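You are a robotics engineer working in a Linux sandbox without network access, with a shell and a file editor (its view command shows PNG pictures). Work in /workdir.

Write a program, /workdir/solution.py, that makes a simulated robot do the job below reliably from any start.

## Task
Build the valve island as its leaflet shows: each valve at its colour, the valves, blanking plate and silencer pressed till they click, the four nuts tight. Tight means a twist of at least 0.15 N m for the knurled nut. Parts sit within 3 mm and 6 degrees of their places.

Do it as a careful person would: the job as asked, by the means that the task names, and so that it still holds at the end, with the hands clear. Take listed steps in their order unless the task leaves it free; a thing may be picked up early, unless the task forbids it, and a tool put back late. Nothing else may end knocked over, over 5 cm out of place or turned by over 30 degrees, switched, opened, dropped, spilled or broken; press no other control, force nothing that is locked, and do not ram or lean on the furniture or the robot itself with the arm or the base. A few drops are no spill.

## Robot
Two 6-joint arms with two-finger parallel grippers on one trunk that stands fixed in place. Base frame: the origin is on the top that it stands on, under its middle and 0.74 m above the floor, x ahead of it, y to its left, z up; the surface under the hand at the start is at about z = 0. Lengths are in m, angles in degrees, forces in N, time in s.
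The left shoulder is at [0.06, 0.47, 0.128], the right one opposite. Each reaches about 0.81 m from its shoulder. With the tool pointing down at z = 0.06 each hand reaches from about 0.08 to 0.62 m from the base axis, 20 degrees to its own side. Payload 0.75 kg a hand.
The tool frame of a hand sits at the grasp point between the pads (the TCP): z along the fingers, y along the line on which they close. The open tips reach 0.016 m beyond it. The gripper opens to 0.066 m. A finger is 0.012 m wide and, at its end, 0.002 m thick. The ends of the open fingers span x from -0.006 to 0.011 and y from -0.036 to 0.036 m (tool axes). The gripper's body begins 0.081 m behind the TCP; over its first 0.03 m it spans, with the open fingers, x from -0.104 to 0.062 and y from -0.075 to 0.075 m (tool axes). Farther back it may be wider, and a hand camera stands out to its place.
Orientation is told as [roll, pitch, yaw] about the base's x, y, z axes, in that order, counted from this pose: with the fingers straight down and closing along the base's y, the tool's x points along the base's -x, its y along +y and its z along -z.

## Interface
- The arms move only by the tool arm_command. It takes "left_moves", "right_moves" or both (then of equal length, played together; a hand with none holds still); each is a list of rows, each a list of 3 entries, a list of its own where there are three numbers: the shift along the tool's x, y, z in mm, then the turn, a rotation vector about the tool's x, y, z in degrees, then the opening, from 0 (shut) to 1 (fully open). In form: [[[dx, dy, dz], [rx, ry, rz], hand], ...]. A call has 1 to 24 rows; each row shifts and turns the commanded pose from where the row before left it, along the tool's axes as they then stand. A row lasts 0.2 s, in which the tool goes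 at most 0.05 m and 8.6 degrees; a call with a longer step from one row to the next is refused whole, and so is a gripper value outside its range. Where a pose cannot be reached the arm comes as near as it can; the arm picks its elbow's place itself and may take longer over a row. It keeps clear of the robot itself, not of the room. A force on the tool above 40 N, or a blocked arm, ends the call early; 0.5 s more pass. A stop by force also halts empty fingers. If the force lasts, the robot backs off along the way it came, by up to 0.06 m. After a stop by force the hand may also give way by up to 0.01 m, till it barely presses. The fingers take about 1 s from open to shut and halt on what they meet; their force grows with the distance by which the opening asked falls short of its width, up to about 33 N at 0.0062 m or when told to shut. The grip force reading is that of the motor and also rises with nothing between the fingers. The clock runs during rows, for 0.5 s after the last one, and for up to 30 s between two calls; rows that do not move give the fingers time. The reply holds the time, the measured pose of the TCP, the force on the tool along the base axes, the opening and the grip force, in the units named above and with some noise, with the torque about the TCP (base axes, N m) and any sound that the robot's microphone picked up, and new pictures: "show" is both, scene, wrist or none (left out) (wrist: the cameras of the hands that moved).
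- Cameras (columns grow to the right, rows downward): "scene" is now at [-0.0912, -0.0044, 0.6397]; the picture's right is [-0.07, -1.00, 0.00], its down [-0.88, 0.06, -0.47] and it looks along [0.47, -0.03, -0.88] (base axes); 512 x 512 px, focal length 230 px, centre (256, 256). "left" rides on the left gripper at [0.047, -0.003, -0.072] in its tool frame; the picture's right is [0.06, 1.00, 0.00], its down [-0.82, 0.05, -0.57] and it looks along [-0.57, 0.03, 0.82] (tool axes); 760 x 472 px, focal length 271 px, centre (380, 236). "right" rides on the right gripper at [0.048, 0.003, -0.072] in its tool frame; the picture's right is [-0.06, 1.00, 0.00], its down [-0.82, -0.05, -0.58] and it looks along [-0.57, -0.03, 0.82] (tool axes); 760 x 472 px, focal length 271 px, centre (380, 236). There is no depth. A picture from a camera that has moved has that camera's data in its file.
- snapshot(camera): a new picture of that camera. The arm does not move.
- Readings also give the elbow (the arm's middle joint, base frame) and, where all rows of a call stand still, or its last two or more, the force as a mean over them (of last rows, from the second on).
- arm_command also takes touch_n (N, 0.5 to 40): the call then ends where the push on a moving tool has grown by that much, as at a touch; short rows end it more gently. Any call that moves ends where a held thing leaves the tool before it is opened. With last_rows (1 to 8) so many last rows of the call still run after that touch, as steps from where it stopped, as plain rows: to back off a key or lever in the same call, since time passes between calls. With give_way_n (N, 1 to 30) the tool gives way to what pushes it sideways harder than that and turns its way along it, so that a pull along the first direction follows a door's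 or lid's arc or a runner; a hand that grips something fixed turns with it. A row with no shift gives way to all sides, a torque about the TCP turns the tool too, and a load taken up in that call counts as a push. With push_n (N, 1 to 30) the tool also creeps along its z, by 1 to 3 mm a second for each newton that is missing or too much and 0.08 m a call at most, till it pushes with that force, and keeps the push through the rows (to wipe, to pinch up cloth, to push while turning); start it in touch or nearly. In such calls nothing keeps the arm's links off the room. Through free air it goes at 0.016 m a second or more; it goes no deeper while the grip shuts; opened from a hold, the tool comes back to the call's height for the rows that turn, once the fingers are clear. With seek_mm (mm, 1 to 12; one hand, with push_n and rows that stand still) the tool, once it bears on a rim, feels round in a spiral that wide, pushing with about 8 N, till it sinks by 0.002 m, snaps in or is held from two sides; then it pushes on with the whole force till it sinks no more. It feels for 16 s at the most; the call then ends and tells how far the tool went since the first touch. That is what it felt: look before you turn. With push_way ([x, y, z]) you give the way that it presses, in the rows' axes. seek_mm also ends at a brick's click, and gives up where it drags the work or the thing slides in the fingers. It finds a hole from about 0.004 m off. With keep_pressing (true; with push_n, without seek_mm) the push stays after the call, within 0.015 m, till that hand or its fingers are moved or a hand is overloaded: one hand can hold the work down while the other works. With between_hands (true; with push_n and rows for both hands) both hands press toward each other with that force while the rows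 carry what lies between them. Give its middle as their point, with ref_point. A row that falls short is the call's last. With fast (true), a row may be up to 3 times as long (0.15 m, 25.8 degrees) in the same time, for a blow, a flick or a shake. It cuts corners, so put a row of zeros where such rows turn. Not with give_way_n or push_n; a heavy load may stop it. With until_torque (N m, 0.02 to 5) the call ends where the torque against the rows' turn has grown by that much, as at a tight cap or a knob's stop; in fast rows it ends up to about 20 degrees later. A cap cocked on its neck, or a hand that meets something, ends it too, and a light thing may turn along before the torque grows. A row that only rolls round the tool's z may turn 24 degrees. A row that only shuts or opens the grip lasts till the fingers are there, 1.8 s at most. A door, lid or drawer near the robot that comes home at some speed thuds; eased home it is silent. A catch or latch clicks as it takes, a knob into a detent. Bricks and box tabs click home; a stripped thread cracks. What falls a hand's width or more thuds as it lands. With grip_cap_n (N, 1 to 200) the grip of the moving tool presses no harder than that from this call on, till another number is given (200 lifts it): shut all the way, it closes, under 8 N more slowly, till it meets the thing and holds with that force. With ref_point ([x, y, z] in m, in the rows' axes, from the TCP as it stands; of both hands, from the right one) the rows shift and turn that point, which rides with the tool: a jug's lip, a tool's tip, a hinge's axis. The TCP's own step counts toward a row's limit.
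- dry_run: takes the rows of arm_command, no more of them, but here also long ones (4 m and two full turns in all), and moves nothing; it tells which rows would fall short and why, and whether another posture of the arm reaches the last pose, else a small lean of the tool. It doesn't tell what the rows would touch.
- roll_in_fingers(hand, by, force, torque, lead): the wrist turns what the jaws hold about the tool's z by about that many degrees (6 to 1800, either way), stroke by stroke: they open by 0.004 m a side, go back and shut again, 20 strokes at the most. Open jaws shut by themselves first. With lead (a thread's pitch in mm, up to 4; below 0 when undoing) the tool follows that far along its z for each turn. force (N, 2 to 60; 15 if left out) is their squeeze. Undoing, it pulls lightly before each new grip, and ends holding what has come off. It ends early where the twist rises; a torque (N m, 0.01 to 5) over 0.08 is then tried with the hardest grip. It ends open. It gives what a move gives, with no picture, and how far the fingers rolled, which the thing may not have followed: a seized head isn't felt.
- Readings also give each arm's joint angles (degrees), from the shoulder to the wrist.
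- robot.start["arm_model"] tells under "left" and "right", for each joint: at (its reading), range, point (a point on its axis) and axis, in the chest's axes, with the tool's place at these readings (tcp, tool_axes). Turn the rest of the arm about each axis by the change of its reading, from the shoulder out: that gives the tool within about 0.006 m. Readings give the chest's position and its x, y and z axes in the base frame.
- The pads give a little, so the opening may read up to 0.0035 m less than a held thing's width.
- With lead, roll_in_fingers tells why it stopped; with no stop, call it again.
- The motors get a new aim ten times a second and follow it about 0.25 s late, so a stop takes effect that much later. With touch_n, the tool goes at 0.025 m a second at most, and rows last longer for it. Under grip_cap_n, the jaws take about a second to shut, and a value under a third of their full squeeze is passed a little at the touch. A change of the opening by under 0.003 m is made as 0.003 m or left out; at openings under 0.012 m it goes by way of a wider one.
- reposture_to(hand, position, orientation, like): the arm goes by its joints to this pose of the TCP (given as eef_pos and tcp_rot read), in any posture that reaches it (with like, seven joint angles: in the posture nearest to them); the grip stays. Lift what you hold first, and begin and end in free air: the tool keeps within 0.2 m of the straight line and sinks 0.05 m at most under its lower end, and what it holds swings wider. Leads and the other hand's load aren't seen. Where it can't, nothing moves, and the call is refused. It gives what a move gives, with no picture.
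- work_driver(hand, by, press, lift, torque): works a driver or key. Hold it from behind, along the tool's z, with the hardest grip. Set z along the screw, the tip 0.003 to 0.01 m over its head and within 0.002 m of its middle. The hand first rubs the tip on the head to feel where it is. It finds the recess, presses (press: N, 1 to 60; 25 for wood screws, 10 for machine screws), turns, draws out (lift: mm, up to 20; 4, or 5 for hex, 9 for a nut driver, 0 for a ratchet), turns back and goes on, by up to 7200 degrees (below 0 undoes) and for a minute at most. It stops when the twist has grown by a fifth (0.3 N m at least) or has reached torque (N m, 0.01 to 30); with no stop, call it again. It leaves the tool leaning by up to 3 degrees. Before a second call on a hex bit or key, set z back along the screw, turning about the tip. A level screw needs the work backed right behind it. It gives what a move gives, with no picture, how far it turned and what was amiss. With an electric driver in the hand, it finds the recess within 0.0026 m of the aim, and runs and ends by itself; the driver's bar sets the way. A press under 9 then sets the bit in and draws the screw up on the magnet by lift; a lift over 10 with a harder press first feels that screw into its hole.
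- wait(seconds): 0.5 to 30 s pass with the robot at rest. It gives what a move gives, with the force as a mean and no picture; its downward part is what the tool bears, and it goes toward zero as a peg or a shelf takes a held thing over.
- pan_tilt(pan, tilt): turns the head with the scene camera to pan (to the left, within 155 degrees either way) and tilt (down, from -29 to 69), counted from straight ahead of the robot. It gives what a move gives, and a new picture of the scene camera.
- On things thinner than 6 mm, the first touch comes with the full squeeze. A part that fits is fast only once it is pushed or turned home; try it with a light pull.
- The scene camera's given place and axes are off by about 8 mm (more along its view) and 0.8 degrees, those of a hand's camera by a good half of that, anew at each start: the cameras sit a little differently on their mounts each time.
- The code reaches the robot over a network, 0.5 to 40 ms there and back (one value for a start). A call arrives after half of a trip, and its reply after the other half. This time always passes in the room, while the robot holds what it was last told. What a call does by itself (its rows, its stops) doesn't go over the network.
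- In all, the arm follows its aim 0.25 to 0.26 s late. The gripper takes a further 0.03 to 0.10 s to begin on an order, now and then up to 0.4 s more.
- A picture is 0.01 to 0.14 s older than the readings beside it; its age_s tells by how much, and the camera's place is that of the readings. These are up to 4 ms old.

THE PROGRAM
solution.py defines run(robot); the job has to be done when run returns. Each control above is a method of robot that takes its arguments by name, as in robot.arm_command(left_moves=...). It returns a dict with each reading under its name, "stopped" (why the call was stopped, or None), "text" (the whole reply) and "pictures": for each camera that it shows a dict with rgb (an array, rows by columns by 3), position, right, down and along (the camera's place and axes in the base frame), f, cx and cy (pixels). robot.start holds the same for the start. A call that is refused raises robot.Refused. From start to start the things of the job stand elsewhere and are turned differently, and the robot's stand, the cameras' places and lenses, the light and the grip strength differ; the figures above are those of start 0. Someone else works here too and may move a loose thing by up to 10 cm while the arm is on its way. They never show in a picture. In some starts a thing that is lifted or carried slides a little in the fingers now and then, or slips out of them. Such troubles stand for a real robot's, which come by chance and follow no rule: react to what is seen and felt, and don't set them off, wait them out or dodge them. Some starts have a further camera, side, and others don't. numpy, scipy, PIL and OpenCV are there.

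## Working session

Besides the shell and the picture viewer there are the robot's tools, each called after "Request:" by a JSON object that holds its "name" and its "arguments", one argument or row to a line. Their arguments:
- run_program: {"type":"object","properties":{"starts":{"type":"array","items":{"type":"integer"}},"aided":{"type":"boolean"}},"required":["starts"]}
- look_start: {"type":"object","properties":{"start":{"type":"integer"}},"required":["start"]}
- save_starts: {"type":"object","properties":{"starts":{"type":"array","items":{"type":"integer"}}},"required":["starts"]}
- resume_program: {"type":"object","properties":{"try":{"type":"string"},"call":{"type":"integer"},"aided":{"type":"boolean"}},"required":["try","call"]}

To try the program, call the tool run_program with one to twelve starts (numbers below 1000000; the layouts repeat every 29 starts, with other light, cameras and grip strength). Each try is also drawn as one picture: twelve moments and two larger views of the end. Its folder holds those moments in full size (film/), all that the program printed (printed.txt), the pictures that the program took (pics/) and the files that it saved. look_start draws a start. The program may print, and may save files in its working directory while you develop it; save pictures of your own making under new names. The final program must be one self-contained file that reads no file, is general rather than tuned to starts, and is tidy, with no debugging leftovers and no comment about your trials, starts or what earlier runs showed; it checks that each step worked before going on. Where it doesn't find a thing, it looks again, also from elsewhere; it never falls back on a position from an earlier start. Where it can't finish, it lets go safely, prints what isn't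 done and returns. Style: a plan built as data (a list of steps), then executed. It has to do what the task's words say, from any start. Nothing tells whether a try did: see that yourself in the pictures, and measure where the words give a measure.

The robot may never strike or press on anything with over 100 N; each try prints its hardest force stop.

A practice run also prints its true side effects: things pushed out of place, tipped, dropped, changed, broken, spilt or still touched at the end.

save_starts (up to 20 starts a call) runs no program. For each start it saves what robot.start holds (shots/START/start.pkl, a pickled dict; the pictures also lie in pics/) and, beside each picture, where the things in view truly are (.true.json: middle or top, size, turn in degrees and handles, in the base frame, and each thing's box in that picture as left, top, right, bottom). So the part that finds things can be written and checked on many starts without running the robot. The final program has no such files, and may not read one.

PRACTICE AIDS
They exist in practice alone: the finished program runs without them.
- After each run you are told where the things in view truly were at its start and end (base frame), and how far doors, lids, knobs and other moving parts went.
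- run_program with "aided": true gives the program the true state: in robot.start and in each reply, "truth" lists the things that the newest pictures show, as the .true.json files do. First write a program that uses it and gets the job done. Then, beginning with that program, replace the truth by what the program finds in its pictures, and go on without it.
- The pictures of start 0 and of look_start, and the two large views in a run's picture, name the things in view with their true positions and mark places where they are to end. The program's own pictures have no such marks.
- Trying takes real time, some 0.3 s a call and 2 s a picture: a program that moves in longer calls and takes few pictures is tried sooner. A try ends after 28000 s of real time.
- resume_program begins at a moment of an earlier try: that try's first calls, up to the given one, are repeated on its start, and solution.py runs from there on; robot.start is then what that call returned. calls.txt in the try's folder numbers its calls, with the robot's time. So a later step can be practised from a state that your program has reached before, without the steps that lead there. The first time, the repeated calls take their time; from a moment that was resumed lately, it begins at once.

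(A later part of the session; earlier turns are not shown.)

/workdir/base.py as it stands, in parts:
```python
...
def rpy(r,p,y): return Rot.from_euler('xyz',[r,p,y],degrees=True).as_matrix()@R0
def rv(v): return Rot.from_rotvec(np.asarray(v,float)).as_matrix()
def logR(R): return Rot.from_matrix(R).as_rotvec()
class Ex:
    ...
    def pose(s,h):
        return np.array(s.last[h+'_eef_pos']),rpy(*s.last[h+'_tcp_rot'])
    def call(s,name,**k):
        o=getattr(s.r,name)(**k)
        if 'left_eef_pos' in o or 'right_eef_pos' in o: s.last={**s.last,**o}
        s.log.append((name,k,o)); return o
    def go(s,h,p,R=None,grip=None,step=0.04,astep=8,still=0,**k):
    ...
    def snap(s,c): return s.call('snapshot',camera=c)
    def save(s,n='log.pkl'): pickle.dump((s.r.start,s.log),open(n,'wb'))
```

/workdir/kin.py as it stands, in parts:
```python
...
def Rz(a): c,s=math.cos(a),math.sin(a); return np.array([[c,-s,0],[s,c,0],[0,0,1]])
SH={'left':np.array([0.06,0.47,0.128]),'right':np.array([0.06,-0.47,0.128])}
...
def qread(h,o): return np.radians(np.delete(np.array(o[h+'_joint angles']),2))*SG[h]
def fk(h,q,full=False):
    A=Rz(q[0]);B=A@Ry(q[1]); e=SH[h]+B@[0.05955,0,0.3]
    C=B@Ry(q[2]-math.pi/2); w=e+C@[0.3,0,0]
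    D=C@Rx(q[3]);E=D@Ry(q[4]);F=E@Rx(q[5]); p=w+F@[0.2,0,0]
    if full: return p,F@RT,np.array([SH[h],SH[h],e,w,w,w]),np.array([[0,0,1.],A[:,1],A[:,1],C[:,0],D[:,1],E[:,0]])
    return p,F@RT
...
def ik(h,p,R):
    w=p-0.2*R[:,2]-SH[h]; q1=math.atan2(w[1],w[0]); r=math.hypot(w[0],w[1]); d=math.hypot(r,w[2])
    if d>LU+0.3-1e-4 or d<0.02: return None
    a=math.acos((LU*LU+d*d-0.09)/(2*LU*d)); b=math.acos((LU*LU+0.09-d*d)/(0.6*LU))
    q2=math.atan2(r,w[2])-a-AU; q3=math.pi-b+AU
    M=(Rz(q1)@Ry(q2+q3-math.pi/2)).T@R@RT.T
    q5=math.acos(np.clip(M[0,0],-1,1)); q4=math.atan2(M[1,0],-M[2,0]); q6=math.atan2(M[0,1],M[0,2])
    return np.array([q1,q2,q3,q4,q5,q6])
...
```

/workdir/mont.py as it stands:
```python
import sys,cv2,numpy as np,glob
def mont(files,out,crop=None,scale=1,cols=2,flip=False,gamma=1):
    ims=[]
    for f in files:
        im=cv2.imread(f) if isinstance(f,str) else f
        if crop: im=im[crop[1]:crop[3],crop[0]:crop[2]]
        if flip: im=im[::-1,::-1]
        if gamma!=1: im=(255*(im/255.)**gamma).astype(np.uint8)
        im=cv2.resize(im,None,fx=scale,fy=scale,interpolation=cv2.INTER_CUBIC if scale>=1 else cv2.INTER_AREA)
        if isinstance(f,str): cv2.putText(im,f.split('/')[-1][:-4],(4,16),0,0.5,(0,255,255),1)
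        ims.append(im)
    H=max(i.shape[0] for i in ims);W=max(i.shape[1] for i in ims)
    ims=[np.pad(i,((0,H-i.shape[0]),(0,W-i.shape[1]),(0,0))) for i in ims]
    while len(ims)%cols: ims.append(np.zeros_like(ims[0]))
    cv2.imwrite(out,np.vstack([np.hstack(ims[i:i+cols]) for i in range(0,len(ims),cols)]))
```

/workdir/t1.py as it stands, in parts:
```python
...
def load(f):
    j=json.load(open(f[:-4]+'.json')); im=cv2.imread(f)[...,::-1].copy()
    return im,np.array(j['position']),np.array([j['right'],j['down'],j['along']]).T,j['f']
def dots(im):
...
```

```bash
cd /workdir; ls -l --time-style=full-iso runs/006_start*/log.pkl; cat > t3.py <<'EOF'
from t1 import dots
from kin import *
from scipy.optimize import least_squares
K=np.array([[270.8,0,379.5],[0,270.8,235.5],[0,0,1]])
ST=np.array([-110,-62,-14,34,82])/1000
TOP=0.034
DOTS=np.array([[s-0.004,y,TOP] for s in ST for y in (-0.009,0,0.009)])
def labels(im):
    hsv=cv2.cvtColor(im,cv2.COLOR_RGB2HSV); H,S,V=[hsv[...,i].astype(int) for i in range(3)]
    out=[]
    for k,m in enumerate([((H<8)|(H>170))&(S>130),(H>50)&(H<80)&(S>150),(H>15)&(H<32)&(S>140),(H>100)&(H<120)&(S>130)]):
        n,l,st,c=cv2.connectedComponentsWithStats((m&(V>50)).astype(np.uint8))
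        out+=[(k,*c[i]) for i in range(1,n) if st[i,4]>25]
    return np.array(out).reshape(-1,3)
def solve(pic,c,yaw):
    im=pic['rgb'];p=pic['position'];R=np.array([pic['right'],pic['down'],pic['along']]).T
    def plane(u):
        ray=np.c_[(u[:,0]-379.5)/270.8,(u[:,1]-235.5)/270.8,np.ones(len(u))]@R.T
        return (p+ray*((TOP-p[2])/ray[:,2])[:,None]-c)@Rz(yaw)
    d=dots(im); L=labels(im)
    if len(d)<6 or len(L)<1: return None
    d=d[:,:2]; P=plane(d); best=None
    keep=(np.abs(P[:,0])<0.19)&(np.abs(P[:,1])<0.07); d=d[keep];P=P[keep]
    tri=[]
    for i in range(len(P)):
        for j in range(len(P)):
            v=P[j]-P[i]
            if 0.006<v[1]<0.013 and abs(v[0])<0.003:
                k=np.argmin(np.linalg.norm(P-(P[j]+v),axis=1))
                if np.linalg.norm(P[k]-P[j]-v)<0.0015: tri.append((i,j,k))
    if len(tri)<3: return None
    tri.sort(key=lambda t:P[t[1],0]); x=np.array([P[t[1],0] for t in tri]); idx=np.r_[0,np.cumsum(np.round(np.diff(x)/0.048))].astype(int)
    if idx[-1]>4: return None
    for o in range(5-idx[-1]):
        X=np.vstack([DOTS[3*(i+o):3*(i+o)+3] for i in idx]);U=d[np.ravel(tri)]
        Rc=Rz(yaw).T@R; t=Rz(yaw).T@(p-c); r0=logR(Rc.T); t0=-Rc.T@t
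        ok,r,t=cv2.solvePnP(X,U,K,None,r0.copy(),t0.copy(),True)
        e=np.std(cv2.projectPoints(X,r,t,K,None)[0][:,0]-U)
        lp=cv2.projectPoints(np.c_[ST[:4],[-0.037]*4,[TOP]*4],r,t,K,None)[0][:,0]
        sc=sum(np.linalg.norm(lp[int(k)]-[a,b])<6 for k,a,b in L)
        if sc and (best is None or sc>best[0]): best=(sc,e,rv(r.ravel()).T,-rv(r.ravel()).T@t.ravel(),len(X))
    return best
if __name__=='__main__':
  for run in sys.argv[1:]:
    st,log=pickle.load(open(run+'/log.pkl','rb'))
    m=[x for x in st['truth'] if 'manifold' in x['name']][0]; yaw=np.radians(m['yaw']); c=np.array(m['centre'])*[1,1,0]+Rz(yaw)@[0.0055,0.004,0]
    data=[];last=st
    for n,k,o in log:
        if n=='arm_command': last=o
        elif k['camera']!='scene':
            h=k['camera'];pic=o['pictures'][h]; b=solve(pic,c,yaw)
            if b and b[1]<0.2: data.append(dict(h=h,q=qread(h,last),F=last[h+'_ft_force'],M=last[h+'_moment'],p=np.array(last[h+'_eef_pos']),R=rpy(*last[h+'_tcp_rot']),cp=pic['position'],cR=np.array([pic['right'],pic['down'],pic['along']]).T,tR=b[2],tp=b[3],n=b[4],e=b[1]))
    print(run,len(data),np.median([d['e'] for d in data]))
    pickle.dump((c,yaw,data),open(run+'/cal.pkl','wb'))
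EOF
python3 t3.py runs/006_start*
```

```text
-rw-r--r-- 1 agent agent 81809326 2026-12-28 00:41:23.980025902 +0000 runs/006_start13/log.pkl
-rw-r--r-- 1 agent agent 81802675 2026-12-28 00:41:23.596025888 +0000 runs/006_start17/log.pkl
-rw-r--r-- 1 agent agent 81804946 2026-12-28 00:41:20.104025760 +0000 runs/006_start25/log.pkl
runs/006_start13 68 0.03381448887691173
runs/006_start17 71 0.032749910171019025
runs/006_start25 64 0.03529092411228041
```

```bash
cd /workdir; df -h . | tail -1; free -g | head -2; cat > t4.py <<'EOF'
from kin import *
from scipy.optimize import least_squares
np.set_printoptions(linewidth=200,suppress=True,precision=2)
def feats(h,q):
    p,R,O,A=fk(h,q,True)
    # gravity torque with rough masses
    ms=[(0.8,(O[1]+O[2])/2,1),(0.3,O[2]+(O[3]-O[2])*0.35,2),(0.4,O[2]+(O[3]-O[2])*0.8,3),(0.12,O[3]+R[:,2]*0.05,4),(0.65,O[3]+R[:,2]*0.10-R[:,0]*0.008,5)]
    tau=np.array([sum(np.cross(c-O[j],[0,0,-9.8*m])@A[j] for m,c,k in ms if k>=j) for j in range(6)])
    return tau
def fit(run,mode,verbose=True):
    c,yaw,data=pickle.load(open(run+'/cal.pkl','rb'))
    for d in data:
        h=d['h']; p,R,O,A=fk(h,d['q'],True); d['tau']=feats(h,d['q'])
        d['mt']=np.array([np.cross(p-O[j],d['F'])@A[j]+np.dot(d['M'],A[j]) for j in range(6)])
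        d['Rtc']=d['R'].T@d['cR']; d['ptc']=d['R'].T@(d['cp']-d['p'])
    mount={h:(Rot.from_matrix([d['Rtc'] for d in data if d['h']==h]).mean().as_matrix(),np.mean([d['ptc'] for d in data if d['h']==h],0)) for h in SH}
    for d in data:
        Rm,pm=mount[d['h']]; R=d['cR']@Rm.T; d['qq']=ik(d['h'],d['p'],R)
    N=36
    def res(x):
        r=[];Rw=Rz(yaw+x[2]);cw=c+[x[0],x[1],0]
        for d in data:
            y=x[3+N*(d['h']=='right'):][:N]; Rm,pm=mount[d['h']]
            q=d['qq']+y[:6]
            if 'c' in mode: q=q+y[12:18]*d['tau']
            if 'm' in mode: q=q+y[18:24]*d['mt']
            if 's' in mode: q=q+y[24:30]*np.sin(d['qq'])+y[30:36]*np.cos(d['qq'])
            p,R=fk(d['h'],q); Rc=R@Rm@rv(y[9:12]); pc=p+R@(pm+y[6:9])
            Rt=Rw@d['tR'];pt=cw+Rw@d['tp']
            r+=list((pt+Rt@[0,0,0.09]-pc-Rc@[0,0,0.09])*1000)+list(np.degrees(logR(Rt@Rc.T))*2)
        return np.r_[r,x[:2]*1000,np.degrees(x[2])*2,x[3:]*2]
    s=least_squares(res,np.zeros(3+2*N)); r=s.fun[:6*len(data)].reshape(-1,6)/[1,1,1,2,2,2]
    print(run,mode,'rms',r.std(0),'man',s.x[:2]*1000,np.degrees(s.x[2]).round(2))
    if verbose:
      for k in range(2):
        y=s.x[3+N*k:][:N]; print('  off',np.degrees(y[:6]),'cam',y[6:9]*1000,np.degrees(y[9:12]),'comp',np.degrees(y[12:18]),'mt',np.degrees(y[18:24]), *(('\n   sin',np.degrees(y[24:30]),np.degrees(y[30:])) if 's' in mode else ()))
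    return data,r
if __name__=='__main__':
  for run in sys.argv[2:]:
    for mode in sys.argv[1].split(','): fit(run,mode)
EOF
python3 t4.py o,c,cm runs/006_start*
```

```text
/dev/vda        252G  1.9G   80G   3% /
               total        used        free      shared  buff/cache   available
Mem:               3           0           3           0           0           3
runs/006_start13 o rms [0.81 0.29 0.26 0.1  0.32 0.06] man [1.91 0.79] 0.29
  off [ 0.98  0.09 -0.04 -1.93  0.27 -1.04] cam [-0.5   0.32  1.18] [-0.02  0.58 -0.86] comp [-0.  0. -0.  0.  0.  0.] mt [-0. -0. -0.  0.  0.  0.]
  off [ 1.18  0.16 -0.2  -2.11 -1.52  0.43] cam [ 1.35  0.25 -0.12] [ 0.24 -0.33  0.3 ] comp [0. 0. 0. 0. 0. 0.] mt [0. 0. 0. 0. 0. 0.]
runs/006_start13 c rms [0.8  0.27 0.26 0.12 0.32 0.06] man [1.52 0.46] 0.26
  off [ 0.93  0.05 -0.51 -1.93  0.28 -1.05] cam [-0.5   0.3   1.09] [-0.02  0.59 -0.87] comp [ 0.    0.01  0.12 -0.06 -0.13  0.94] mt [-0.  0.  0.  0.  0. -0.]
  off [ 1.19 -0.11 -0.28 -2.11 -1.55  0.45] cam [ 1.36  0.27 -0.1 ] [ 0.23 -0.35  0.3 ] comp [ 0.    0.02  0.07  0.16 -0.71  0.9 ] mt [0. 0. 0. 0. 0. 0.]
runs/006_start13 cm rms [0.77 0.28 0.26 0.12 0.33 0.06] man [1.42 0.43] 0.28
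  off [ 0.92  0.04 -0.51 -1.93  0.29 -1.07] cam [-0.5   0.28  1.22] [-0.02  0.6  -0.89] comp [-0.    0.01  0.12 -0.05 -0.09  1.51] mt [ 0.01 -0.    0.   -0.05 -0.    0.27]
  off [ 1.2  -0.15 -0.21 -2.1  -1.55  0.44] cam [ 1.36  0.26 -0.02] [ 0.23 -0.34  0.3 ] comp [ 0.    0.03  0.06  0.13 -0.61  1.4 ] mt [ 0.   -0.01  0.   -0.23 -0.   -0.43]
runs/006_start17 o rms [0.57 0.38 0.31 0.13 0.19 0.04] man [-2.52  1.71] 0.69
  off [-0.8   0.35 -0.45  2.88  1.03 -0.36] cam [-5.05 -0.88 -0.67] [-0.14  0.7   0.05] comp [-0. -0. -0. -0.  0.  0.] mt [ 0.  0.  0.  0.  0. -0.]
  off [ 1.21 -0.03  0.03 -2.03 -1.38  0.55] cam [-3.39 -1.73  3.17] [ 0.42 -0.4   0.4 ] comp [0. 0. 0. 0. 0. 0.] mt [0. 0. 0. 0. 0. 0.]
runs/006_start17 c rms [0.53 0.34 0.22 0.16 0.22 0.04] man [-1.49  1.2 ] 0.63
  off [-0.71  1.03 -0.12  2.86  1.01 -0.29] cam [-4.97 -0.75 -1.48] [-0.16  0.66  0.11] comp [ 0.   -0.06 -0.16 -0.89  0.61 -0.54] mt [ 0.  0. -0. -0. -0. -0.]
  off [ 1.08  0.16  0.45 -2.02 -1.4   0.51] cam [-3.38 -1.75  3.  ] [ 0.42 -0.38  0.36] comp [ 0.   -0.02 -0.12 -0.1   0.28  1.7 ] mt [0. 0. 0. 0. 0. 0.]
runs/006_start17 cm rms [0.51 0.35 0.23 0.16 0.22 0.05] man [-1.44  1.16] 0.62
  off [-0.7   1.02 -0.28  2.86  1.04 -0.29] cam [-4.94 -0.75 -1.42] [-0.15  0.65  0.11] comp [-0.   -0.06 -0.13 -0.9   0.52 -0.14] mt [ 0.01  0.01 -0.    0.01 -0.01  0.47]
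  off [ 1.07  0.15  0.35 -2.02 -1.37  0.51] cam [-3.36 -1.76  3.1 ] [ 0.42 -0.38  0.36] comp [-0.   -0.02 -0.1  -0.06  0.18  0.86] mt [-0.02  0.    0.   -0.09 -0.01  0.1 ]
runs/006_start25 o rms [0.53 0.73 0.46 0.29 0.11 0.06] man [3.7  0.34] 0.66
  off [ 2.21 -0.35  0.26 -4.88  0.93 -1.21] cam [ 5.79 -0.91 -4.75] [ 0.14  0.3  -1.27] comp [ 0. -0.  0.  0.  0. -0.] mt [ 0.  0.  0.  0. -0.  0.]
  off [ 0.06 -0.68  0.58  1.71 -2.17 -0.76] cam [ 9.16 -1.29 -1.6 ] [-0.14  0.34 -0.68] comp [0. 0. 0. 0. 0. 0.] mt [0. 0. 0. 0. 0. 0.]
runs/006_start25 c rms [0.42 0.66 0.24 0.31 0.16 0.05] man [ 2.29 -0.23] 0.63
  off [ 2.03 -0.75  1.4  -4.86  0.91 -1.29] cam [ 5.75 -1.02 -4.44] [ 0.15  0.32 -1.35] comp [ 0.    0.04 -0.31  0.51 -0.5  -1.64] mt [-0. -0.  0. -0. -0.  0.]
  off [ 0.19 -2.01 -0.11  1.65 -2.05 -0.68] cam [ 9.13 -1.17  0.08] [-0.15  0.3  -0.62] comp [ 0.    0.13  0.27  1.45 -1.3  -1.57] mt [0. 0. 0. 0. 0. 0.]
runs/006_start25 cm rms [0.41 0.65 0.23 0.3  0.16 0.06] man [ 2.11 -0.3 ] 0.62
  off [ 2.01 -0.73  1.42 -4.86  0.88 -1.3 ] cam [ 5.72 -1.03 -4.59] [ 0.15  0.32 -1.36] comp [-0.    0.04 -0.3   0.48 -0.58 -2.36] mt [-0.01 -0.01  0.01  0.    0.01  0.14]
  off [ 0.2  -1.95  0.45  1.67 -2.04 -0.67] cam [ 9.14 -1.16  0.4 ] [-0.15  0.28 -0.62] comp [-0.    0.12  0.12  1.36 -1.04 -0.97] mt [ 0.06  0.01  0.01  0.19 -0.01 -0.97]
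```

```bash
cd /workdir; cat > t5.py <<'EOF'
from t4 import *
import matplotlib; matplotlib.use('Agg'); import matplotlib.pyplot as plt
fig,ax=plt.subplots(3,6,figsize=(20,10))
for i,run in enumerate(sys.argv[1:]):
    data,r=fit(run,'o',False)
    E=[]
    for d,e in zip(data,r):
        p,R,O,A=fk(d['h'],d['q'],True); pc=p+R@np.array([0.047,0,-0.072])+R@np.array([-0.57,0,0.82])*0.09
        J=np.array([np.r_[np.cross(A[j],pc-O[j]),A[j]] for j in range(6)]).T
        E.append(np.degrees(np.linalg.solve(J,np.r_[e[:3]/1000,np.radians(e[3:])])))
    E=np.array(E)
    for j in range(6):
        ax[i,j].scatter([d['mt'][j] for d in data],E[:,j],c=['r' if d['h']=='right' else 'b' for d in data]); ax[i,j].set_title(f'j{j+1}')
plt.tight_layout();plt.savefig('v/a.png',dpi=80)
EOF
python3 t5.py runs/006_start*
```

```text
Traceback (most recent call last):
  File "/workdir/t5.py", line 2, in <module>
    import matplotlib; matplotlib.use('Agg'); import matplotlib.pyplot as plt
    ^^^^^^^^^^^^^^^^^
ModuleNotFoundError: No module named 'matplotlib'
```

```bash
cd /workdir; which gcc cc g++ clang; pip list 2>/dev/null | head -30; cat > plot.py <<'EOF'
import cv2,numpy as np
def panel(series,title='',W=330,H=260,line=False):
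    im=np.full((H,W,3),255,np.uint8); X=np.concatenate([s[0] for s in series]);Y=np.concatenate([s[1] for s in series])
    x0,x1,y0,y1=X.min(),X.max()+1e-9,Y.min(),Y.max()+1e-9
    T=lambda x,y:(int(10+(x-x0)/(x1-x0)*(W-20)),int(H-10-(y-y0)/(y1-y0)*(H-40)))
    if y0<0<y1: cv2.line(im,T(x0,0),T(x1,0),(200,200,200))
    if x0<0<x1: cv2.line(im,T(0,y0),T(0,y1),(200,200,200))
    for k,s in enumerate(series):
        c=[(255,0,0),(0,0,255),(0,150,0),(0,0,0),(200,0,200),(0,160,200)][k%6]
        P=[T(x,y) for x,y in zip(*s[:2])]
        for p in P: cv2.circle(im,p,2,c,-1)
        if line: cv2.polylines(im,[np.array(P)],False,c)
    cv2.putText(im,f'{title} x[{x0:.2f},{x1:.2f}] y[{y0:.2f},{y1:.2f}]',(2,14),0,0.42,(0,0,0)); cv2.rectangle(im,(0,0),(W-1,H-1),(0,0,0)); return im
def grid(P,cols,out='v/a.png'):
    while len(P)%cols: P.append(np.zeros_like(P[0]))
    cv2.imwrite(out,np.vstack([np.hstack(P[i:i+cols]) for i in range(0,len(P),cols)]))
EOF
cat > t5.py <<'EOF'
from t4 import *
from plot import *
P=[]
for i,run in enumerate(sys.argv[1:]):
    data,r=fit(run,'o',False)
    E=[]
    for d,e in zip(data,r):
        p,R,O,A=fk(d['h'],d['q'],True); pc=p+R@np.array([0.047,0,-0.072])+R@np.array([-0.57,0,0.82])*0.09
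        J=np.array([np.r_[np.cross(A[j],pc-O[j]),A[j]] for j in range(6)]).T
        E.append(np.degrees(np.linalg.solve(J,np.r_[e[:3]/1000,np.radians(e[3:])])))
    E=np.array(E); hs=np.array([d['h'] for d in data]); mt=np.array([d['mt'] for d in data])
    for j in range(6): P.append(panel([(mt[hs==h,j],E[hs==h,j]) for h in SH],f'j{j+1}',W=280,H=200))
grid(P,6)
EOF
python3 t5.py runs/006_start*
```

```text
runs/006_start13 o rms [0.81 0.29 0.26 0.1  0.32 0.06] man [1.91 0.79] 0.29
runs/006_start17 o rms [0.57 0.38 0.31 0.13 0.19 0.04] man [-2.52  1.71] 0.69
runs/006_start25 o rms [0.53 0.73 0.46 0.29 0.11 0.06] man [3.7  0.34] 0.66which: no gcc in (/usr/local/sbin:/usr/local/bin:/usr/sbin:/usr/bin:/sbin:/bin)
which: no cc in (/usr/local/sbin:/usr/local/bin:/usr/sbin:/usr/bin:/sbin:/bin)
which: no g++ in (/usr/local/sbin:/usr/local/bin:/usr/sbin:/usr/bin:/sbin:/bin)
which: no clang in (/usr/local/sbin:/usr/local/bin:/usr/sbin:/usr/bin:/sbin:/bin)
```

View /workdir/v/a.png

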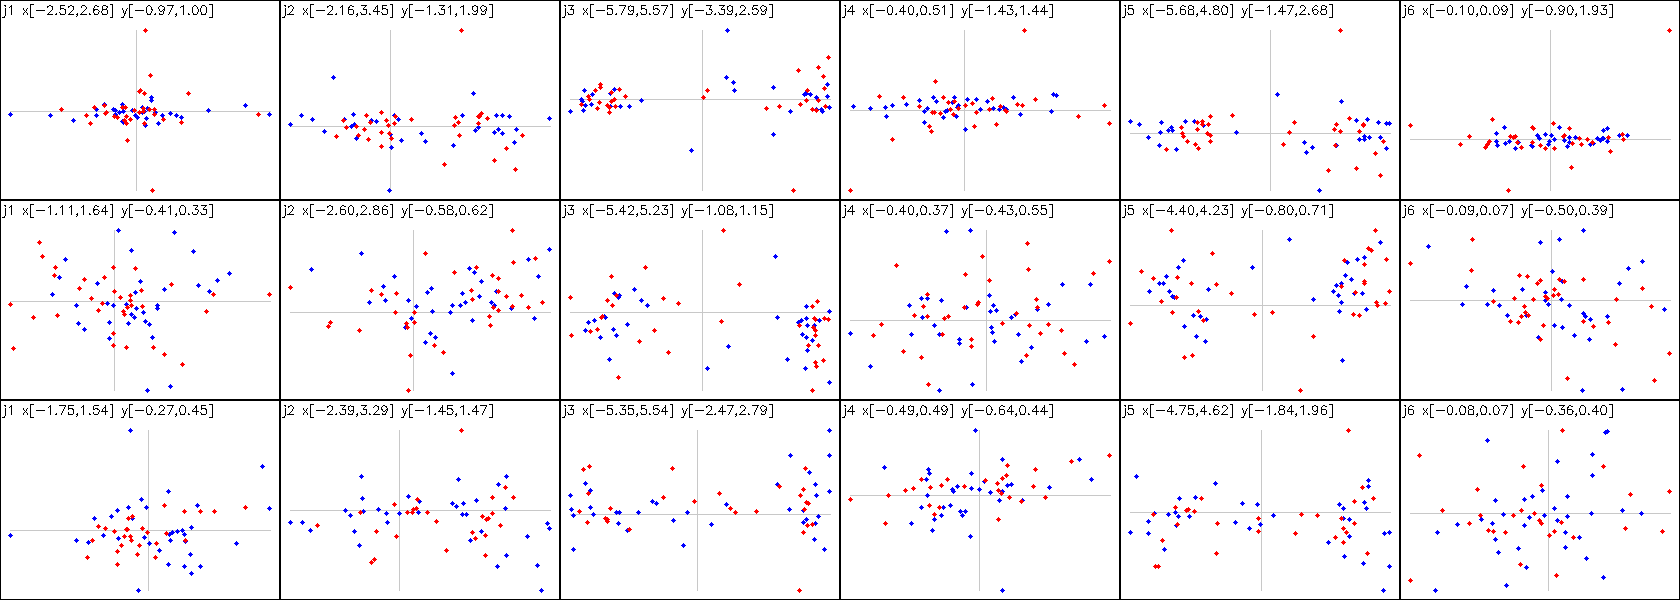

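```bash
cd /workdir; cat > t6.py <<'EOF'
from t4 import *
from plot import *
from t3 import DOTS
def fit2(run,mode):
    c,yaw,data=pickle.load(open(run+'/cal.pkl','rb'))
    for d in data:
        h=d['h']; p,R,O,A=fk(h,d['q'],True); d['tau']=feats(h,d['q'])
        d['mt']=np.array([np.cross(p-O[j],d['F'])@A[j]+np.dot(d['M'],A[j]) for j in range(6)])
        d['Rtc']=d['R'].T@d['cR']; d['ptc']=d['R'].T@(d['cp']-d['p'])
        X=(DOTS-d['tp'])@d['tR']; u=X[:,:2]/X[:,2:]*270.8; d['vis']=(X[:,2]>0)&(abs(u[:,0])<380)&(abs(u[:,1])<236); d['u']=u[d['vis']]; d['z']=X[d['vis'],2:]
    mount={h:(Rot.from_matrix([d['Rtc'] for d in data if d['h']==h]).mean().as_matrix(),np.mean([d['ptc'] for d in data if d['h']==h],0)) for h in SH}
    prev={}
    for d in data:
        Rm,pm=mount[d['h']]; R=d['cR']@Rm.T; d['qq']=ik(d['h'],d['cp']-R@pm,R); d['dir']=np.sign(d['qq']-prev.get(d['h'],d['qq'])); prev[d['h']]=d['qq']
    N=36
    def res(x,per=False):
        r=[];Rw=Rz(yaw+x[2]);cw=c+[x[0],x[1],x[3]]
        for d in data:
            y=x[4+N*(d['h']=='right'):][:N]; Rm,pm=mount[d['h']]
            q=d['qq']+y[:6]
            if 'c' in mode: q=q+y[12:18]*d['tau']
            if 'm' in mode: q=q+y[18:24]*d['mt']
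            if 'b' in mode: q=q+y[24:30]*d['dir']
            if 'g' in mode: q=q+y[30:36]*np.tanh(d['tau']/0.02)
            p,R=fk(d['h'],q); Rc=R@Rm@rv(y[9:12]); pc=p+R@(pm+y[6:9])
            X=(DOTS[d['vis']]@Rw.T+cw-pc)@Rc
            r.append(((X[:,:2]/X[:,2:]*270.8-d['u'])*d['z']/270.8*1000).ravel())
        if per: return r
        return np.r_[np.concatenate(r),x[:2]*1000,np.degrees(x[2])*2,x[3]*500,x[4:]*5]
    s=least_squares(res,np.zeros(4+2*N),loss='soft_l1',f_scale=0.3); r=res(s.x,True)
    e=np.array([np.sqrt(np.mean(a**2)) for a in r])
    print(run,mode,'rms mm med/90/max',np.percentile(e,[50,90,100]),'man',s.x[[0,1,3]]*1000,np.degrees(s.x[2]).round(2))
    for k in range(2):
        y=np.degrees(s.x[4+N*k:][:N]); print('  off',y[:6],'cam',np.radians(y[6:9])*1000,y[9:12],*[f'{m}{y[i:i+6]}' for m,i in zip('cmbg',(12,18,24,30)) if m in mode])
    print(mount['left'][1],mount['right'][1])
for run in sys.argv[2:]:
    for mode in sys.argv[1].split(','): fit2(run,mode)
EOF
python3 t6.py o,c,cb,cm runs/006_start*
```

```text
runs/006_start13 o rms mm med/90/max [0.17 0.25 0.41] man [4.57 2.69 0.26] 0.34
  off [ 1.4   0.02  0.03 -2.14  0.29 -0.88] cam [-0.51  0.73  1.27] [-0.03  0.44 -0.75]
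  off [ 1.08  0.42 -0.43 -2.25 -1.59  0.38] cam [ 0.78  1.69 -1.14] [ 0.27 -0.42  0.16]
[ 0.05 -0.   -0.07] [ 0.05  0.   -0.07]
runs/006_start13 c rms mm med/90/max [0.15 0.24 0.37] man [3.75 2.95 0.13] 0.35
  off [ 1.35 -0.31 -0.09 -2.16  0.3  -0.91] cam [-0.5   0.71  0.77] [-0.02  0.45 -0.78] c[ 0.    0.04  0.08 -0.02 -0.34  0.03]
  off [ 1.17  0.06 -0.56 -2.23 -1.65  0.41] cam [0.74 1.86 0.03] [ 0.26 -0.47  0.16] c[0.   0.02 0.09 0.39 0.13 1.75]
[ 0.05 -0.   -0.07] [ 0.05  0.   -0.07]
runs/006_start13 cb rms mm med/90/max [0.13 0.23 0.37] man [3.73 2.82 0.05] 0.34
  off [ 1.35 -0.21 -0.16 -2.16  0.3  -0.9 ] cam [-0.5   0.7   0.77] [-0.02  0.45 -0.77] c[ 0.    0.03  0.09 -0.02 -0.36 -0.34] b[ 0.    0.   -0.01  0.01 -0.01  0.  ]
  off [ 1.18  0.03 -0.61 -2.25 -1.68  0.42] cam [0.81 1.79 0.35] [ 0.23 -0.46  0.18] c[0.   0.01 0.12 0.49 0.19 0.9 ] b[-0.    0.01 -0.02  0.   -0.   -0.01]
[ 0.05 -0.   -0.07] [ 0.05  0.   -0.07]
runs/006_start13 cm rms mm med/90/max [0.14 0.24 0.36] man [3.44 2.71 0.09] 0.33
  off [ 1.32 -0.25 -0.04 -2.16  0.27 -0.91] cam [-0.5   0.69  0.65] [-0.02  0.46 -0.78] c[-0.    0.03  0.07 -0.06 -0.36 -0.32] m[-0.   -0.    0.    0.03  0.   -0.24]
  off [ 1.19 -0.1  -0.66 -2.23 -1.68  0.42] cam [0.8  1.78 0.37] [ 0.23 -0.46  0.19] c[-0.    0.02  0.15  0.52  0.12  0.29] m[-0.    0.01  0.    0.01  0.01  0.1 ]
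[ 0.05 -0.   -0.07] [ 0.05  0.   -0.07]
runs/006_start17 o rms mm med/90/max [0.18 0.3  0.44] man [-2.89  2.49  1.76] 0.97
  off [-0.86 -0.21 -0.01  2.91  0.9  -0.5 ] cam [-5.   -1.03  0.05] [-0.17  0.8  -0.06]
  off [ 1.51 -0.29  0.33 -2.07 -1.59  0.53] cam [-3.84 -1.88  2.23] [ 0.47 -0.49  0.3 ]
[ 0.05 -0.   -0.07] [ 0.05  0.   -0.07]
runs/006_start17 c rms mm med/90/max [0.15 0.22 0.29] man [ 0.06  2.25 -0.66] 0.9
  off [-0.6   0.74 -1.    2.96  0.93 -0.36] cam [-4.76 -0.67  0.73] [-0.23  0.66  0.02] c[ 0.   -0.07  0.15 -0.1   0.34 -0.43]
  off [ 1.21  0.32 -0.2  -2.05 -1.56  0.42] cam [-3.75 -1.97  3.99] [ 0.42 -0.42  0.23] c[ 0.   -0.05  0.06  0.31  0.46  0.49]
[ 0.05 -0.   -0.07] [ 0.05  0.   -0.07]
runs/006_start17 cb rms mm med/90/max [0.13 0.2  0.3 ] man [-0.1   2.17 -0.52] 0.92
  off [-0.63  0.8  -1.09  2.96  0.93 -0.38] cam [-4.77 -0.52  0.26] [-0.22  0.64 -0.01] c[ 0.   -0.07  0.17 -0.16  0.25 -1.42] b[-0.02  0.01  0.01 -0.02  0.   -0.02]
  off [ 1.22  0.26  0.11 -2.05 -1.62  0.42] cam [-3.84 -1.98  3.52] [ 0.45 -0.42  0.23] c[-0.   -0.04  0.    0.18  0.48  1.71] b[-0.01 -0.01 -0.01 -0.02  0.01  0.01]
[ 0.05 -0.   -0.07] [ 0.05  0.   -0.07]
runs/006_start17 cm rms mm med/90/max [0.14 0.22 0.25] man [ 0.28  2.18 -0.36] 0.88
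  off [-0.58  0.9  -0.81  2.97  0.95 -0.34] cam [-4.77 -0.62  0.16] [-0.21  0.65  0.03] c[-0.   -0.08  0.08 -0.28  0.25 -0.63] m[-0.01 -0.    0.01 -0.01 -0.01  0.23]
  off [ 1.19  0.44 -0.18 -2.06 -1.53  0.42] cam [-3.71 -2.    3.42] [ 0.42 -0.42  0.23] c[ 0.   -0.06  0.05  0.17  0.31  1.36] m[-0.    0.    0.    0.01 -0.01 -0.33]
[ 0.05 -0.   -0.07] [ 0.05  0.   -0.07]
runs/006_start25 o rms mm med/90/max [0.16 0.27 0.51] man [ 5.82  0.45 -2.19] 0.76
  off [ 2.34  0.22 -0.28 -4.74  1.12 -1.21] cam [ 6.16 -0.92 -4.75] [ 0.06  0.29 -1.28]
  off [-0.08  0.66 -0.66  1.49 -1.75 -0.87] cam [ 9.57 -1.64 -4.55] [-0.14  0.48 -0.7 ]
[ 0.05 -0.   -0.07] [ 0.05  0.   -0.07]
runs/006_start25 c rms mm med/90/max [0.12 0.2  0.35] man [ 5.    0.49 -0.85] 0.73
  off [ 2.27 -0.28  0.88 -4.75  1.04 -1.23] cam [ 6.21 -0.86 -4.79] [ 0.05  0.28 -1.3 ] c[-0.    0.03 -0.26  0.07 -0.19 -1.02]
  off [-0.02  0.24 -0.2   1.52 -1.81 -0.84] cam [ 9.84 -1.59 -4.2 ] [-0.2   0.47 -0.68] c[ 0.    0.01 -0.06  0.15 -0.54  0.61]
[ 0.05 -0.   -0.07] [ 0.05  0.   -0.07]
runs/006_start25 cb rms mm med/90/max [0.12 0.2  0.31] man [ 4.96  0.6  -0.93] 0.72
  off [ 2.26 -0.28  0.82 -4.74  1.03 -1.22] cam [ 6.15 -0.82 -4.73] [ 0.07  0.27 -1.3 ] c[-0.    0.02 -0.23  0.08 -0.22 -0.68] b[ 0.    0.01 -0.01 -0.    0.01 -0.  ]
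  off [-0.02  0.2  -0.37  1.53 -1.82 -0.84] cam [ 9.83 -1.52 -3.96] [-0.2   0.45 -0.69] c[ 0.    0.01 -0.01  0.19 -0.5   0.15] b[0.01 0.01 0.02 0.01 0.02 0.01]
[ 0.05 -0.   -0.07] [ 0.05  0.   -0.07]
runs/006_start25 cm rms mm med/90/max [0.11 0.18 0.33] man [ 4.89  0.51 -0.77] 0.74
  off [ 2.25 -0.38  0.41 -4.75  1.01 -1.23] cam [ 6.03 -0.9  -4.87] [ 0.09  0.29 -1.3 ] c[-0.    0.04 -0.11  0.05 -0.37 -1.31] m[-0.    0.   -0.    0.06  0.01  0.11]
  off [-0.01  0.21  0.12  1.53 -1.82 -0.84] cam [ 9.94 -1.55 -3.79] [-0.23  0.46 -0.69] c[-0.    0.01 -0.14  0.21 -0.38  0.19] m[ 0.01  0.    0.    0.01 -0.    0.33]
[ 0.05 -0.   -0.07] [ 0.05  0.   -0.07]
```

```bash
cd /workdir; cat > t7.py <<'EOF'
from t4 import *
from plot import *
P=[]
for run in sys.argv[1:]:
    st,log=pickle.load(open(run+'/log.pkl','rb'))
    for hyp in (0,1):
        cmd={h:(np.array(st[h+'_eef_pos']),rpy(*st[h+'_tcp_rot'])) for h in SH}; meas=dict(cmd); D=[]
        for n,k,o in log:
            if n!='arm_command': continue
            h='left' if 'left_moves' in k else 'right'
            p,R=(meas if hyp else cmd)[h]; q0=ik(h,*meas[h])
            for s,w,g in k[h+'_moves']: p=p+R@s/1000; R=R@rv(np.radians(w))
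            cmd[h]=(p,R); meas[h]=(np.array(o[h+'_eef_pos']),rpy(*o[h+'_tcp_rot']))
            qc=ik(h,p,R);q=ik(h,*meas[h])
            if qc is not None: D.append(np.r_[h=='right',np.degrees(q-q0).clip(-12,12),np.degrees(q-qc).clip(-3,3)])
        D=np.array(D)
        for j in range(6): P.append(panel([(D[D[:,0]==a,1+j],D[D[:,0]==a,7+j]) for a in (0,1)],f'h{hyp} j{j+1}',W=280,H=200))
grid(P,6)
EOF
python3 t7.py runs/006_start1*
```

```text
Traceback (most recent call last):
  File "/workdir/t7.py", line 15, in <module>
    if qc is not None: D.append(np.r_[h=='right',np.degrees(q-q0).clip(-12,12),np.degrees(q-qc).clip(-3,3)])
                                                            ~^~~
TypeError: unsupported operand type(s) for -: 'NoneType' and 'float'
```

View /workdir/v/a.png

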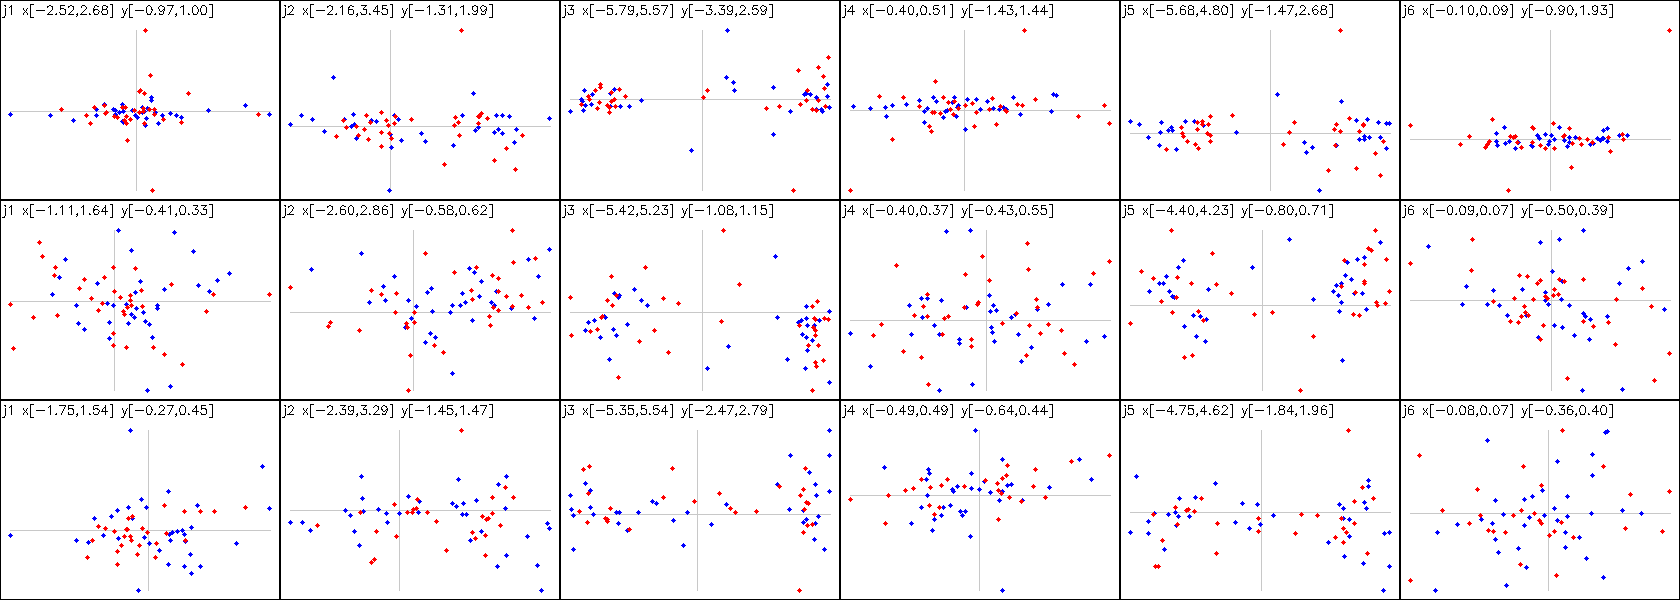

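```bash
cd /workdir; sed -i 's/q0=ik(h,\*meas\[h\])/q0=QM[h]/; s/q=ik(h,\*meas\[h\])/q=QM[h]=qread(h,o)/; s/meas=dict(cmd);/meas=dict(cmd); QM={h:qread(h,st) for h in SH};/' t7.py; python3 t7.py runs/006_start1* && echo ok
```

```text
ok
```

View /workdir/v/a.png

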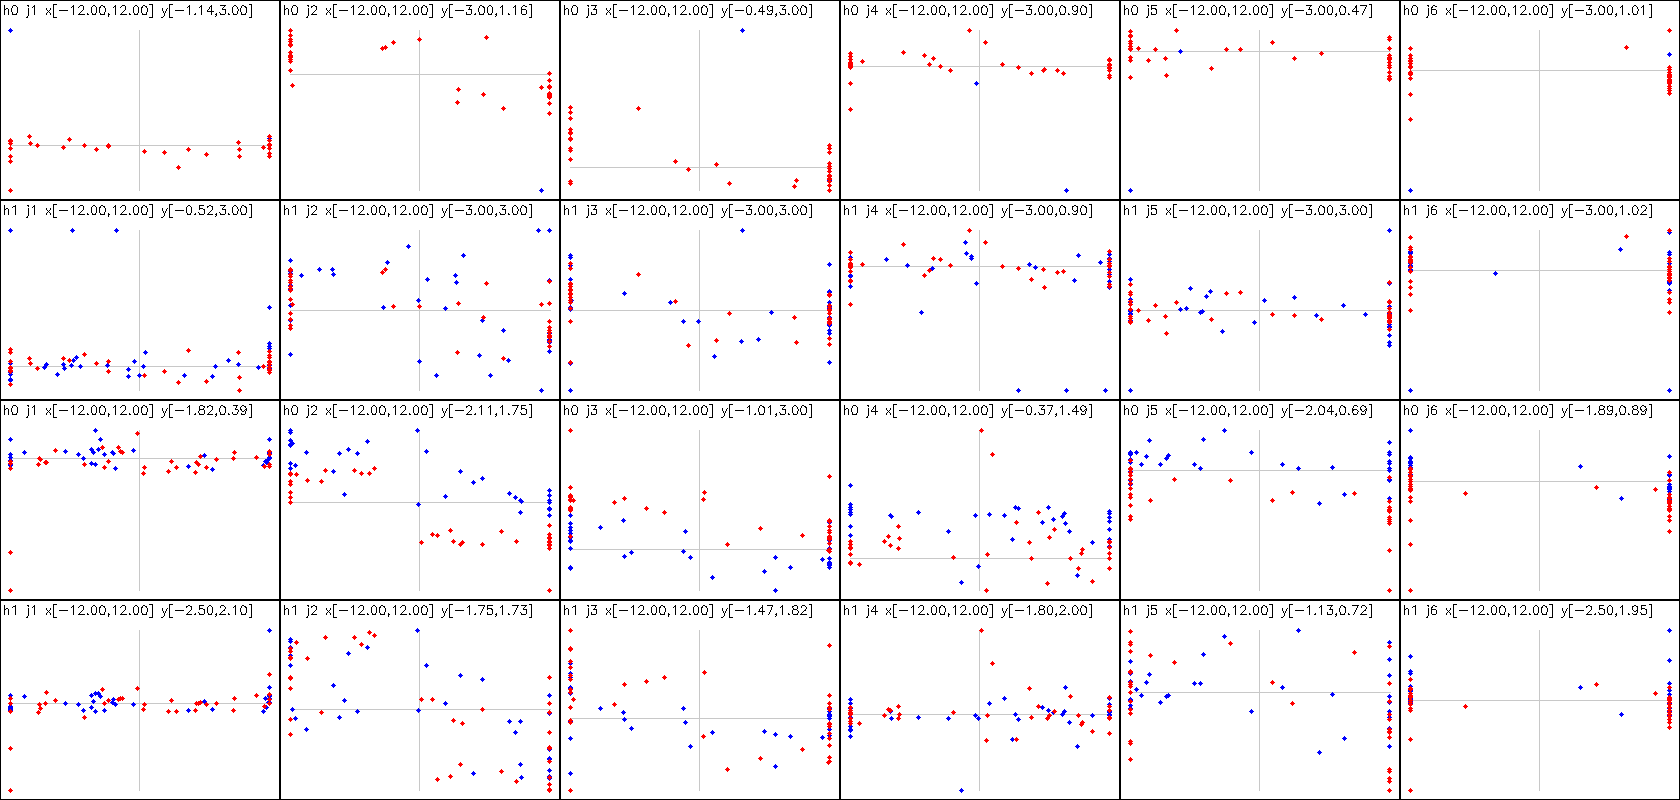

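```bash
cd /workdir; cat > solution.py <<'EOF'
import sys; sys.path.insert(0,'/workdir')
from kin import *
def run(robot):
    sys.stdout=open('out.txt','w')
    e=Ex(robot); t=time.time()
    e.go('left',[0.3,0.3,0.25],rpy(0,0,0))
    e.go('right',[0.3,-0.05,0.14],rpy(0,0,0),still=3)
    for ax in (2,0,1):
        for s,n in ((1,10),(-1,20),(1,14)):
            for i in range(n):
                d=[0,0,0];d[ax]=s*1.0
                e.call('arm_command',right_moves=[[d,[0,0,0],1]])
    for i in range(4): e.call('wait',seconds=1)
    e.go('right',[0.3,-0.3,0.3],rpy(0,-60,0))
    for g in (1,0.75,0.5,0.25,0.1,0):
        e.go('right',e.pose('right')[0],grip=g,still=5); e.snap('right')
    # look at the right gripper with the left camera
    e.go('right',[0.3,-0.1,0.2],rpy(0,0,0),grip=0.5)
    e.go('left',[0.3,0.1,0.22],rpy(0,0,-90))
    e.go('left',[0.3,0.05,0.25],rpy(-80,0,0)@rv([0,0,np.pi/2]))
    e.snap('left')
    e.go('right',[0.3,-0.1,0.2],rpy(0,0,90)); e.snap('left')
    e.go('right',[0.3,-0.05,0.25],rpy(0,0,90)); e.snap('left')
    e.go('right',[0.3,-0.05,0.25],rpy(0,0,0)); e.snap('left')
    e.snap('scene')
    e.save()
EOF
```

```text
(no output)
```

Request:
{"name": "run_program", "arguments": {
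  "starts": [13]
}}

```text
start 13: the program ran to its end; ended at 132 s after 162 calls; force stops 0; side effects: none; picture: runs/007_start13/film.png
truly, at the start (base frame, m): valve manifold middle [0.341, -0.094, 0.025], turned -89.0 degrees; solenoid coil middle [0.478, -0.203, 0.014], turned 64.0 degrees; solenoid coil middle [0.32, -0.586, 0.014], turned -166.0 degrees; solenoid coil middle [0.188, -0.253, 0.014], turned 148.0 degrees; solenoid coil middle [0.399, -0.291, 0.014], turned 87.0 degrees; red valve middle [0.114, 0.225, 0.015], turned -78.0 degrees; knurled nut middle [0.464, -0.032, 0.007], turned -132.0 degrees; green valve middle [0.228, 0.04, 0.015], turned -103.0 degrees; knurled nut middle [0.354, 0.252, 0.007], turned -74.0 degrees; yellow valve middle [0.276, 0.341, 0.015], turned 119.0 degrees; knurled nut middle [0.334, 0.141, 0.007], turned 104.0 degrees; blue valve middle [0.269, 0.144, 0.036], turned -103.0 degrees; knurled nut middle [0.511, 0.309, 0.007], turned -137.0 degrees; silencer middle [0.466, -0.479, 0.009], turned 57.0 degrees; blanking plate middle [0.501, -0.401, 0.01], turned 71.0 degrees; valve island leaflet middle [0.636, -0.131, 0.133], turned -84.0 degrees
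truly, at the end (base frame, m): valve manifold middle [0.341, -0.094, 0.025], turned -89.0 degrees; solenoid coil middle [0.478, -0.203, 0.014], turned 64.0 degrees; solenoid coil middle [0.32, -0.586, 0.014], turned -166.0 degrees; solenoid coil middle [0.188, -0.253, 0.014], turned 148.0 degrees; solenoid coil middle [0.399, -0.291, 0.014], turned 87.0 degrees; red valve middle [0.114, 0.225, 0.015], turned -78.0 degrees; knurled nut middle [0.464, -0.032, 0.007], turned -132.0 degrees; green valve middle [0.228, 0.04, 0.015], turned -103.0 degrees; knurled nut middle [0.354, 0.252, 0.007], turned -74.0 degrees; yellow valve middle [0.276, 0.341, 0.015], turned 119.0 degrees; knurled nut middle [0.334, 0.141, 0.007], turned 104.0 degrees; blue valve middle [0.269, 0.144, 0.036], turned -103.0 degrees; knurled nut middle [0.511, 0.309, 0.007], turned -137.0 degrees; silencer middle [0.466, -0.479, 0.009], turned 57.0 degrees; blanking plate middle [0.501, -0.401, 0.01], turned 71.0 degrees; valve island leaflet middle [0.636, -0.131, 0.133], turned -84.0 degrees
```

```bash
cd /workdir; cat > t8.py <<'EOF'
from t4 import *
from plot import *
st,log=pickle.load(open('runs/007_start13/log.pkl','rb'))
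h='right';p,R=np.array(st[h+'_eef_pos']),rpy(*st[h+'_tcp_rot']);D=[]
for n,k,o in log[1:134]:
    for s,w,g in k[h+'_moves']: p=p+R@s/1000; R=R@rv(np.radians(w))
    pm,Rm=np.array(o[h+'_eef_pos']),rpy(*o[h+'_tcp_rot'])
    D.append(np.r_[np.degrees(ik(h,p,R)),np.degrees(ik(h,pm,Rm)),p*1000,pm*1000,o[h+'_ft_force']])
D=np.array(D);t=np.arange(len(D))
P=[panel([(t,D[:,j]),(t,D[:,6+j])],f'j{j+1}',W=420,H=260,line=True) for j in range(6)]+[panel([(t,D[:,12+j]),(t,D[:,15+j])],'xyz'[j],W=420,H=260,line=True) for j in range(3)]+[panel([(t,D[:,18+j])],'F'+'xyz'[j],W=420,H=260,line=True) for j in range(3)]
grid(P,3)
for n,k,o in log[133:138]: print(o['right_eef_pos'],o['right_tcp_rot'])
for n,k,o in log[138:]:
    if n=='arm_command': print(o['right_finger_gap'],o['right_gripper_force'],end='; ')
from mont import *
F=sorted(glob.glob('runs/007_start13/pics/*.png'))[3:]
mont(F[:10],'v/b.png',scale=0.65,cols=4,gamma=0.55)
EOF
python3 t8.py
```

```text
[0.2972, -0.0486, 0.1369] [0.0, -0.1, -0.1]
[0.2973, -0.0484, 0.1371] [0.0, -0.1, -0.1]
[0.2973, -0.0482, 0.1372] [0.0, -0.1, -0.1]
[0.2972, -0.048, 0.1375] [0.1, -0.1, -0.1]
[0.2973, -0.0479, 0.1375] [0.1, -0.1, -0.1]
0.0659 0.0; 0.0659 0.0; 0.05 0.0; 0.0329 0.0; 0.0159 0.1; 0.0059 0.0; 0.0 25.2; 0.0329 0.1; 0.0329 0.0; 0.0329 0.2; 0.0329 0.1; 0.0329 0.1; 0.0329 0.1; 
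```

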